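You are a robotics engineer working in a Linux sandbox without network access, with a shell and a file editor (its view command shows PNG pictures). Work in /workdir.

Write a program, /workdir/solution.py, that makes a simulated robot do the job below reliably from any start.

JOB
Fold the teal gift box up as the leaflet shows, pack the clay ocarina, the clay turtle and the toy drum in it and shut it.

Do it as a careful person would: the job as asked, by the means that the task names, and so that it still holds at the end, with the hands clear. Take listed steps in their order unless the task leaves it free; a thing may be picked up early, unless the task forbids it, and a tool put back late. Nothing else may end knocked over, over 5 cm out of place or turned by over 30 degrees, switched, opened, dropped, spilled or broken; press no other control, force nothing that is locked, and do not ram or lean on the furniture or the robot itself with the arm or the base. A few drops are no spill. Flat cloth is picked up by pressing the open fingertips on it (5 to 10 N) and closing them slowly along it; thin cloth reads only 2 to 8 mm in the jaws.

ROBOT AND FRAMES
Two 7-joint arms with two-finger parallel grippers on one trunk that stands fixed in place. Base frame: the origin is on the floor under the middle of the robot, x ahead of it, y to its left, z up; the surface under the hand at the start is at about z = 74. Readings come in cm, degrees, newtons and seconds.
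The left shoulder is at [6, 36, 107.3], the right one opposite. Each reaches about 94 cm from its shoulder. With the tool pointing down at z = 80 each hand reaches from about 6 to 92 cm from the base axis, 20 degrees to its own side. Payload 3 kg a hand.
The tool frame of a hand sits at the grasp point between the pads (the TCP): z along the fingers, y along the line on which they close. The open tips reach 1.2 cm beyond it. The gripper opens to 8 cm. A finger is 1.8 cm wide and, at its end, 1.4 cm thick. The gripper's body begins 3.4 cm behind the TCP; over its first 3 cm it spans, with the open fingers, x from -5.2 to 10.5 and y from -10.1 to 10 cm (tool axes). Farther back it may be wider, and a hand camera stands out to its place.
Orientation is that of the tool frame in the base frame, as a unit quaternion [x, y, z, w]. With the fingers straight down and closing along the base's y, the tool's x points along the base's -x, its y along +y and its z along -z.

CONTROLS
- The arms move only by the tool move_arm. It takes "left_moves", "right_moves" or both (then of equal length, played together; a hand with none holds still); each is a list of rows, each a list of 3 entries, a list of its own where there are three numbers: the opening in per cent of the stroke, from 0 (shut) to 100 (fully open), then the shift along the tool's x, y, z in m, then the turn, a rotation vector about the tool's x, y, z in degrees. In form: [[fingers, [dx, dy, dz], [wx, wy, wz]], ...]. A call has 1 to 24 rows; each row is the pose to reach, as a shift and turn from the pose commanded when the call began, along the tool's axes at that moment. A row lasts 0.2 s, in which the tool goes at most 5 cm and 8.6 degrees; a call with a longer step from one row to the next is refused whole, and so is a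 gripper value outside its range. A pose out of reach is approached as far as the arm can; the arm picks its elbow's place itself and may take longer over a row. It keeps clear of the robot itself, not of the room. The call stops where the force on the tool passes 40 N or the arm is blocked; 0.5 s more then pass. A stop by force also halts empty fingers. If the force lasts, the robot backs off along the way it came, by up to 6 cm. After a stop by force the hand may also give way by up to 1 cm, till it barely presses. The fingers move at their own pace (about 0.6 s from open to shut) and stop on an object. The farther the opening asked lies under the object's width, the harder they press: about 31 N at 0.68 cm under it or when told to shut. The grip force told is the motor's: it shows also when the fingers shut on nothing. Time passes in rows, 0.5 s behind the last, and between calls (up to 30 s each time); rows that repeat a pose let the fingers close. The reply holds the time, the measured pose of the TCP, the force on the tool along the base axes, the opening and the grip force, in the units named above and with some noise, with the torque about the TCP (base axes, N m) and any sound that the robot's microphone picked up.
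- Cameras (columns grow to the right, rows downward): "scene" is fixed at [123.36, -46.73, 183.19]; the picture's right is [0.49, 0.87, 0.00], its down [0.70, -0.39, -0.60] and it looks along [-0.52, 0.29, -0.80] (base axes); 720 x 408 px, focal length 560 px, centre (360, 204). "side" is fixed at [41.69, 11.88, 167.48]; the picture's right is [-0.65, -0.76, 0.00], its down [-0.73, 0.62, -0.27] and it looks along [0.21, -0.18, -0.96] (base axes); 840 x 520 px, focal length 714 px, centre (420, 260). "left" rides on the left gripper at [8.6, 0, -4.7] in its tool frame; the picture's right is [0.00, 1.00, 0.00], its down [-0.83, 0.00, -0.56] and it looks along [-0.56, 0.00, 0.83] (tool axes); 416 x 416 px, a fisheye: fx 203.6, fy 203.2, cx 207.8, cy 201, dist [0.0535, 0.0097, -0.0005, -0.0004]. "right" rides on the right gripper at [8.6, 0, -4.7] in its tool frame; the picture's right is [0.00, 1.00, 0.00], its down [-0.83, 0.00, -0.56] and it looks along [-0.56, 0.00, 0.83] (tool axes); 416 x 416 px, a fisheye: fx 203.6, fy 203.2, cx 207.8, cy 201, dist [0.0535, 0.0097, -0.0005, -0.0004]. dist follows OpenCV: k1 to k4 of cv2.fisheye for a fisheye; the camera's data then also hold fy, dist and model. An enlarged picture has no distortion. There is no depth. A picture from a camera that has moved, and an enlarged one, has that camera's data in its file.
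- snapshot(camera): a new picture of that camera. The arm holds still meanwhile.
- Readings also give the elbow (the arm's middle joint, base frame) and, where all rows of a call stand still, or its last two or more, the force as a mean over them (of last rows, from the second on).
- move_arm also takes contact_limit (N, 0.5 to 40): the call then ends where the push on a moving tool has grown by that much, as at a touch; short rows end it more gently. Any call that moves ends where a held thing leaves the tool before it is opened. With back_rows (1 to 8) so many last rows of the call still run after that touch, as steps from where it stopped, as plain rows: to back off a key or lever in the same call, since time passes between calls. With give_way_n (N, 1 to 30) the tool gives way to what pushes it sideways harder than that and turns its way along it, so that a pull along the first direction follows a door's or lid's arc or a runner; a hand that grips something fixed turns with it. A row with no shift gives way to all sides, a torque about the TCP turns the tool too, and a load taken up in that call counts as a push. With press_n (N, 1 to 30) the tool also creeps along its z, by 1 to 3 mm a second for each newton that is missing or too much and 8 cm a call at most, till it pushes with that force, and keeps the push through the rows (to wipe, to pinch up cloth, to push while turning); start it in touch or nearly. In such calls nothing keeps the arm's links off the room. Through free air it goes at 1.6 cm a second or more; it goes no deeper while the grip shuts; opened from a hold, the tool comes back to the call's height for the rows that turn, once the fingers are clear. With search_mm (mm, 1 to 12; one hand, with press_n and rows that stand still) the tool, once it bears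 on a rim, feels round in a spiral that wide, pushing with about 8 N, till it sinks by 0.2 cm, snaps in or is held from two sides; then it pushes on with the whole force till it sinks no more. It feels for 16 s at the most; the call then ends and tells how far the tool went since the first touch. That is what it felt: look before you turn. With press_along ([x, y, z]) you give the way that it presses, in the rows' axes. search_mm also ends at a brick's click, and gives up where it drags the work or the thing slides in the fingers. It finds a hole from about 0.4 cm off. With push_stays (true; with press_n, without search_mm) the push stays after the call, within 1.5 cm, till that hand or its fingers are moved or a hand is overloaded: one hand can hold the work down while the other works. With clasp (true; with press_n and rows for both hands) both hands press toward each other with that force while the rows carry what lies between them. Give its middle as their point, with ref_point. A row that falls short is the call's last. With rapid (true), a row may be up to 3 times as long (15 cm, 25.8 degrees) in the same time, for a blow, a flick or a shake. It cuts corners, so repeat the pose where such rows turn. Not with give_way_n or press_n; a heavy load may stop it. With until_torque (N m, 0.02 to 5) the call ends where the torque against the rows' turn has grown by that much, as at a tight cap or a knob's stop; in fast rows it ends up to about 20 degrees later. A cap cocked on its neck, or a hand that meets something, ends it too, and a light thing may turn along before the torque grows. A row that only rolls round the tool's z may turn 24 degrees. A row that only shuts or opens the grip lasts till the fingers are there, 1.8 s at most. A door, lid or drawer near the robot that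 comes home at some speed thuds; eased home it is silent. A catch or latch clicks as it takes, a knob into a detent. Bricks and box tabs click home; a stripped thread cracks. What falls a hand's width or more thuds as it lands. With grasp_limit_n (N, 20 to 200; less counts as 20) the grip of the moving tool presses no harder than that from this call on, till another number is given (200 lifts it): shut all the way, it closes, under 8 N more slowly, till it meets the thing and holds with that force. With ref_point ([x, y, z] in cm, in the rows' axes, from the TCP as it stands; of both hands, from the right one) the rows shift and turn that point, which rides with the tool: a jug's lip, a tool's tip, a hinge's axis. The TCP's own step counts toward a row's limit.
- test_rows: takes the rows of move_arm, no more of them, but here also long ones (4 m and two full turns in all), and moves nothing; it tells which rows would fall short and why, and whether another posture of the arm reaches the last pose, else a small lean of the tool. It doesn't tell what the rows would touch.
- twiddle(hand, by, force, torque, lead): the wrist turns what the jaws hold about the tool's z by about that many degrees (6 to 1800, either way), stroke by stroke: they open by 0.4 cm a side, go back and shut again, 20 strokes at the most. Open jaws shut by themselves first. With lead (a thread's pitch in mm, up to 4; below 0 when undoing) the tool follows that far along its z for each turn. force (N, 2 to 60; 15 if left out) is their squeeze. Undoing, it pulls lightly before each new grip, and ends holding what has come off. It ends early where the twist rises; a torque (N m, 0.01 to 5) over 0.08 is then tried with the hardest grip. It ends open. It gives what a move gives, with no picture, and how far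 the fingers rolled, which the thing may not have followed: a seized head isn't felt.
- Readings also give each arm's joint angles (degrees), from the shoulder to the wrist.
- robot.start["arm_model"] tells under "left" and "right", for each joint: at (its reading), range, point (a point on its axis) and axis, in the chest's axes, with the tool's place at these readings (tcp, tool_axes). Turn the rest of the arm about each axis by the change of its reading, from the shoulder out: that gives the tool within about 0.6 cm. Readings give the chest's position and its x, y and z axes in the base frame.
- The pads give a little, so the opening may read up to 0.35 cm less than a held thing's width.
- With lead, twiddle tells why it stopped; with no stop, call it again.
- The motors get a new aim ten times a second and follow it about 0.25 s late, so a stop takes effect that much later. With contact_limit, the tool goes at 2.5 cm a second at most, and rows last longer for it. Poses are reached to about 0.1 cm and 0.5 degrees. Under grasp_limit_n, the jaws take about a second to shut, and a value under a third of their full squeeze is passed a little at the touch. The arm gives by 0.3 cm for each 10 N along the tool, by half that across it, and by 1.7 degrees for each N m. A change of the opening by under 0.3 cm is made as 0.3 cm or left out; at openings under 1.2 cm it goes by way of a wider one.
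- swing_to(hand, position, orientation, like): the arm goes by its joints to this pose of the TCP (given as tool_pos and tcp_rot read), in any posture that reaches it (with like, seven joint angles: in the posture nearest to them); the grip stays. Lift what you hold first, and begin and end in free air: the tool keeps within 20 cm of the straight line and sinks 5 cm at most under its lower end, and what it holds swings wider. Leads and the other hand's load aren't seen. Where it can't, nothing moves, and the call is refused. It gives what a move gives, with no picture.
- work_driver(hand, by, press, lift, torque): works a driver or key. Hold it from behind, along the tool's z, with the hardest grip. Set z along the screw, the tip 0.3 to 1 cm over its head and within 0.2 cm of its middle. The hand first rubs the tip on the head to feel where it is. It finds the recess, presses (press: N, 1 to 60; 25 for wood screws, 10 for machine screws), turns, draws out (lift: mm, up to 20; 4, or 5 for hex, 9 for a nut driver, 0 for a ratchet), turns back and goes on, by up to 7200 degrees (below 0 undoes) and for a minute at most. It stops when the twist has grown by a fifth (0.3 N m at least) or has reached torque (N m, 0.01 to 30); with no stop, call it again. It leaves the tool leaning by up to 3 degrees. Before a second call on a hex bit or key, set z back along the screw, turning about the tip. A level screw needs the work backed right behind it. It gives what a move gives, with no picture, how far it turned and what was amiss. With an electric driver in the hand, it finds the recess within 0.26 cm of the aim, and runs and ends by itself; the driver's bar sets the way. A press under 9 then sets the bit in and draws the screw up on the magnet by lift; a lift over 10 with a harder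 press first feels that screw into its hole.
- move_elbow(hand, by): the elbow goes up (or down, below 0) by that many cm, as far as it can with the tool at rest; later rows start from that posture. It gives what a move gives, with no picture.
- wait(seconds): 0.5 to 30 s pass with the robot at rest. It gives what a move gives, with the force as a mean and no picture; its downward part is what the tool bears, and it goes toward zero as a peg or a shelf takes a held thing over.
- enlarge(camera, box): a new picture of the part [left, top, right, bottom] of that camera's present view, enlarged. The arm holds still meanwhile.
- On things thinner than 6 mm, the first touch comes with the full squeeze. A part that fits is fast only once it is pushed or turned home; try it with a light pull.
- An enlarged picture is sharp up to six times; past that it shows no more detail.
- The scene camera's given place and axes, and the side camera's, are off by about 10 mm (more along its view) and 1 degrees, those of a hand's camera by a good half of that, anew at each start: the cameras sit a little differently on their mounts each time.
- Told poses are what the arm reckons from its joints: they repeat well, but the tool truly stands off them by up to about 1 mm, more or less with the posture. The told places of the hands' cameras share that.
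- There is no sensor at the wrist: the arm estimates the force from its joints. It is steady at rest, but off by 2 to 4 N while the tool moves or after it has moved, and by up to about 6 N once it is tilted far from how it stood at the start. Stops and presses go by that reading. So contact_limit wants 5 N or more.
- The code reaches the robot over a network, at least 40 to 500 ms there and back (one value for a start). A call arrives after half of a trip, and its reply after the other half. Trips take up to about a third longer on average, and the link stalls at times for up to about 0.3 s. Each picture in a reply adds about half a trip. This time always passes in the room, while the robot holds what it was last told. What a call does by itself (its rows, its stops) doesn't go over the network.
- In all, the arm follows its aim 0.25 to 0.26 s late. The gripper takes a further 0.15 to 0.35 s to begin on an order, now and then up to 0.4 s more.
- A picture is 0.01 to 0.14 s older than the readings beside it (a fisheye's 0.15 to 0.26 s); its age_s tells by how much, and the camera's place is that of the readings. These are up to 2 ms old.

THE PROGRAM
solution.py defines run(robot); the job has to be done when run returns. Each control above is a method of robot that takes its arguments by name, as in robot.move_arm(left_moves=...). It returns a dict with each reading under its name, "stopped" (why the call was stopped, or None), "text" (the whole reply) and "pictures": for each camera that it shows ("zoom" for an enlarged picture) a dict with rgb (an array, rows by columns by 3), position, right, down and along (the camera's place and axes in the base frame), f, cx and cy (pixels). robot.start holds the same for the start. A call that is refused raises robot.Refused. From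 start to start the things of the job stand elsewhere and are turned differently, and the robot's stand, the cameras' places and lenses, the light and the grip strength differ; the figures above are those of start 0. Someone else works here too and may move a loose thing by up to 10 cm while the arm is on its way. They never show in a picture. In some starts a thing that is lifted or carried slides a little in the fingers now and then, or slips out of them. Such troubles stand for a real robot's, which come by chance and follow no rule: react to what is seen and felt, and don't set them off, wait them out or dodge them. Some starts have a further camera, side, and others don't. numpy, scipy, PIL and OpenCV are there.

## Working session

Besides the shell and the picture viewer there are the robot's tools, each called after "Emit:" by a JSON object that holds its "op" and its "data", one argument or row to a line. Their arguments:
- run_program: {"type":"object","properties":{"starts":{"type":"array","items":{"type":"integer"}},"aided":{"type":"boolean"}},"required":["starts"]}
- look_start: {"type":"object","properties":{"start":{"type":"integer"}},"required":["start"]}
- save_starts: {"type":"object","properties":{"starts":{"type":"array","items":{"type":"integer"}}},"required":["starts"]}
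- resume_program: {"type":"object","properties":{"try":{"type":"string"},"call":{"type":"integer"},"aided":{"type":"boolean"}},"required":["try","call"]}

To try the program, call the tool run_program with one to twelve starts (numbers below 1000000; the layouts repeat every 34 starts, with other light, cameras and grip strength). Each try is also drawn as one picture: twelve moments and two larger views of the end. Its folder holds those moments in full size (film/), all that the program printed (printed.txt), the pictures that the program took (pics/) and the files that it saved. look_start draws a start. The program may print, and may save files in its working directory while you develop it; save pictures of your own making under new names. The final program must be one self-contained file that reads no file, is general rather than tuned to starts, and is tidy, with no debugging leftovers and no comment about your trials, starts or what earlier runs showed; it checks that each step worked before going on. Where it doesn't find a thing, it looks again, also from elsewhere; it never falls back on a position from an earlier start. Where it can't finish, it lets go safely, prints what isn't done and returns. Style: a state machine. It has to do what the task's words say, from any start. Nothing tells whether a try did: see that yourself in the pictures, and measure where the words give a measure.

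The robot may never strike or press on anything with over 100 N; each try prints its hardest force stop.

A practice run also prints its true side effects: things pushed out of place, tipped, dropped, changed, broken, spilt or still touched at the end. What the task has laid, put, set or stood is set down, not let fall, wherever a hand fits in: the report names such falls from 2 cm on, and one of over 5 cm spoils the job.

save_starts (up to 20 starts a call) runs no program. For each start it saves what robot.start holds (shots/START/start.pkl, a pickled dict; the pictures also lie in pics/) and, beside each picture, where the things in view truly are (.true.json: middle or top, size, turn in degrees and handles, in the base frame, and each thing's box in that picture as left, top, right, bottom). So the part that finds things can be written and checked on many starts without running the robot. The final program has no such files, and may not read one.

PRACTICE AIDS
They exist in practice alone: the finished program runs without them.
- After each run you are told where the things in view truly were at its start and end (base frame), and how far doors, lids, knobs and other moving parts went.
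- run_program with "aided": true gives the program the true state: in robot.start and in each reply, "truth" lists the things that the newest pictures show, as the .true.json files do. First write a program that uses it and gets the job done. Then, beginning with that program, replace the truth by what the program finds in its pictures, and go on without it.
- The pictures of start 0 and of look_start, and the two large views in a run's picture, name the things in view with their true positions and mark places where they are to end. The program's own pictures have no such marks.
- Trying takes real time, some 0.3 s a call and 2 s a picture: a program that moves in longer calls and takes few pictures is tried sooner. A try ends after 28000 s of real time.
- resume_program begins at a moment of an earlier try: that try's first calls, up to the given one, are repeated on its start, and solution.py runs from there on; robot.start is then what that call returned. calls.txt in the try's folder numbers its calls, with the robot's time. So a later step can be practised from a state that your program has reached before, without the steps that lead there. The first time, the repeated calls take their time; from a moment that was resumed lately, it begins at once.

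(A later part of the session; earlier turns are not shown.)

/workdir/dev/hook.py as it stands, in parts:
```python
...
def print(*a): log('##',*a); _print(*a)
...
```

View /tmp/ends.png

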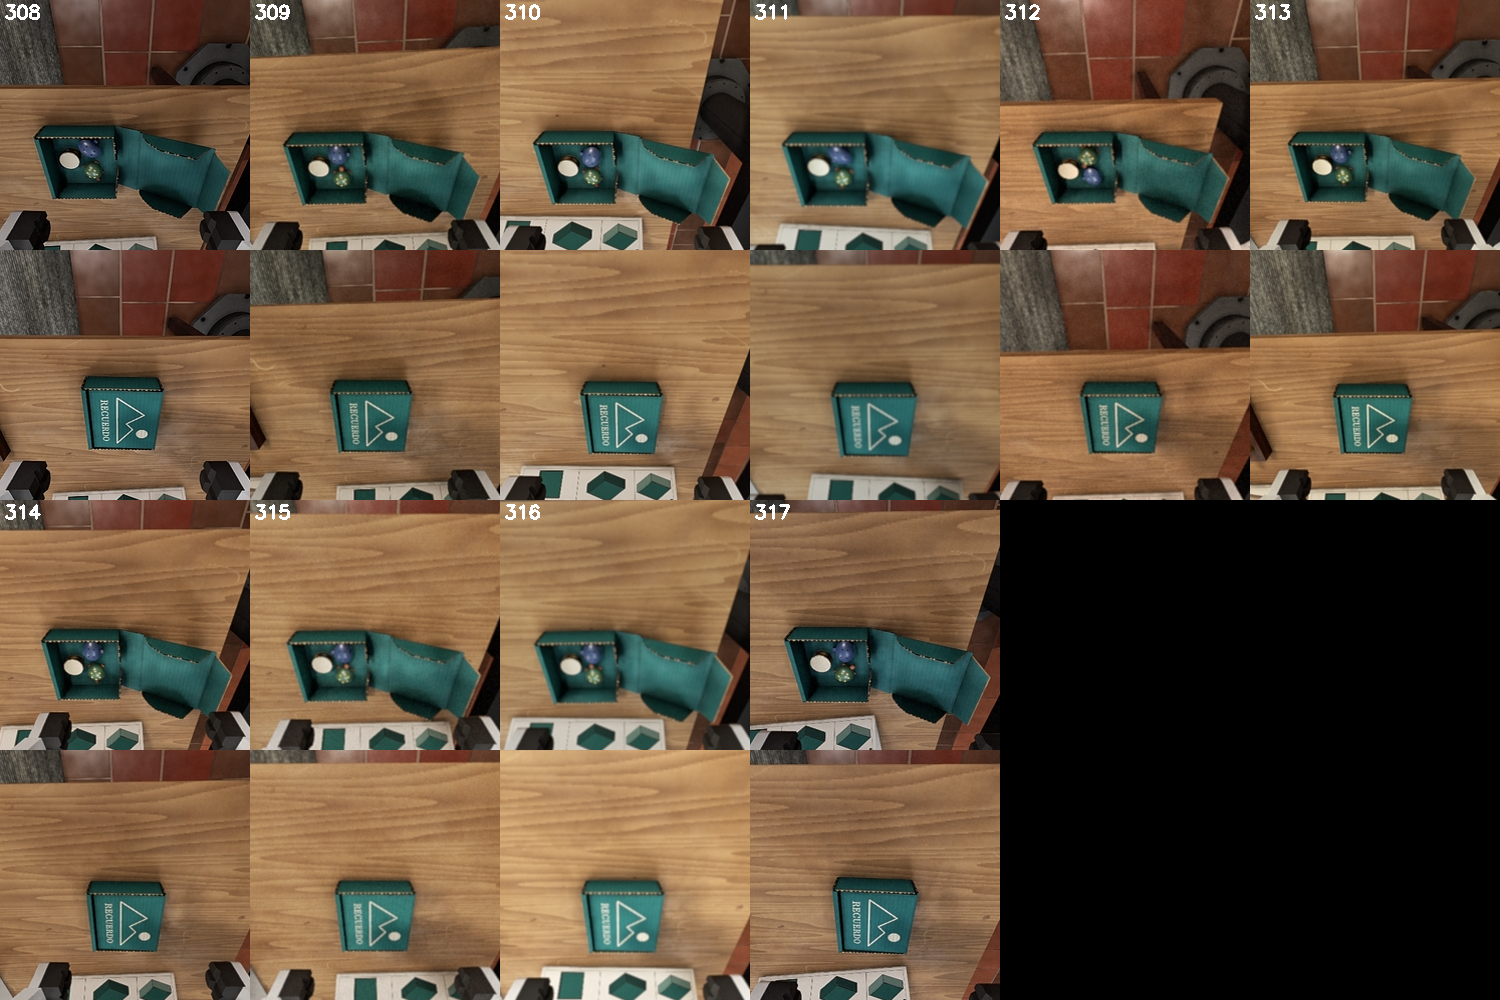

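```bash
cd /workdir && cmp solution.py dev/final_v7.py && echo same && python3 -c "import ast;ast.parse(open('solution.py').read());print('parses')" && wc -l solution.py && grep -nE "open\(|pickle|truth|imwrite|\.save\(|np\.load" solution.py | head
```

```text
same
parses
1747 solution.py
```

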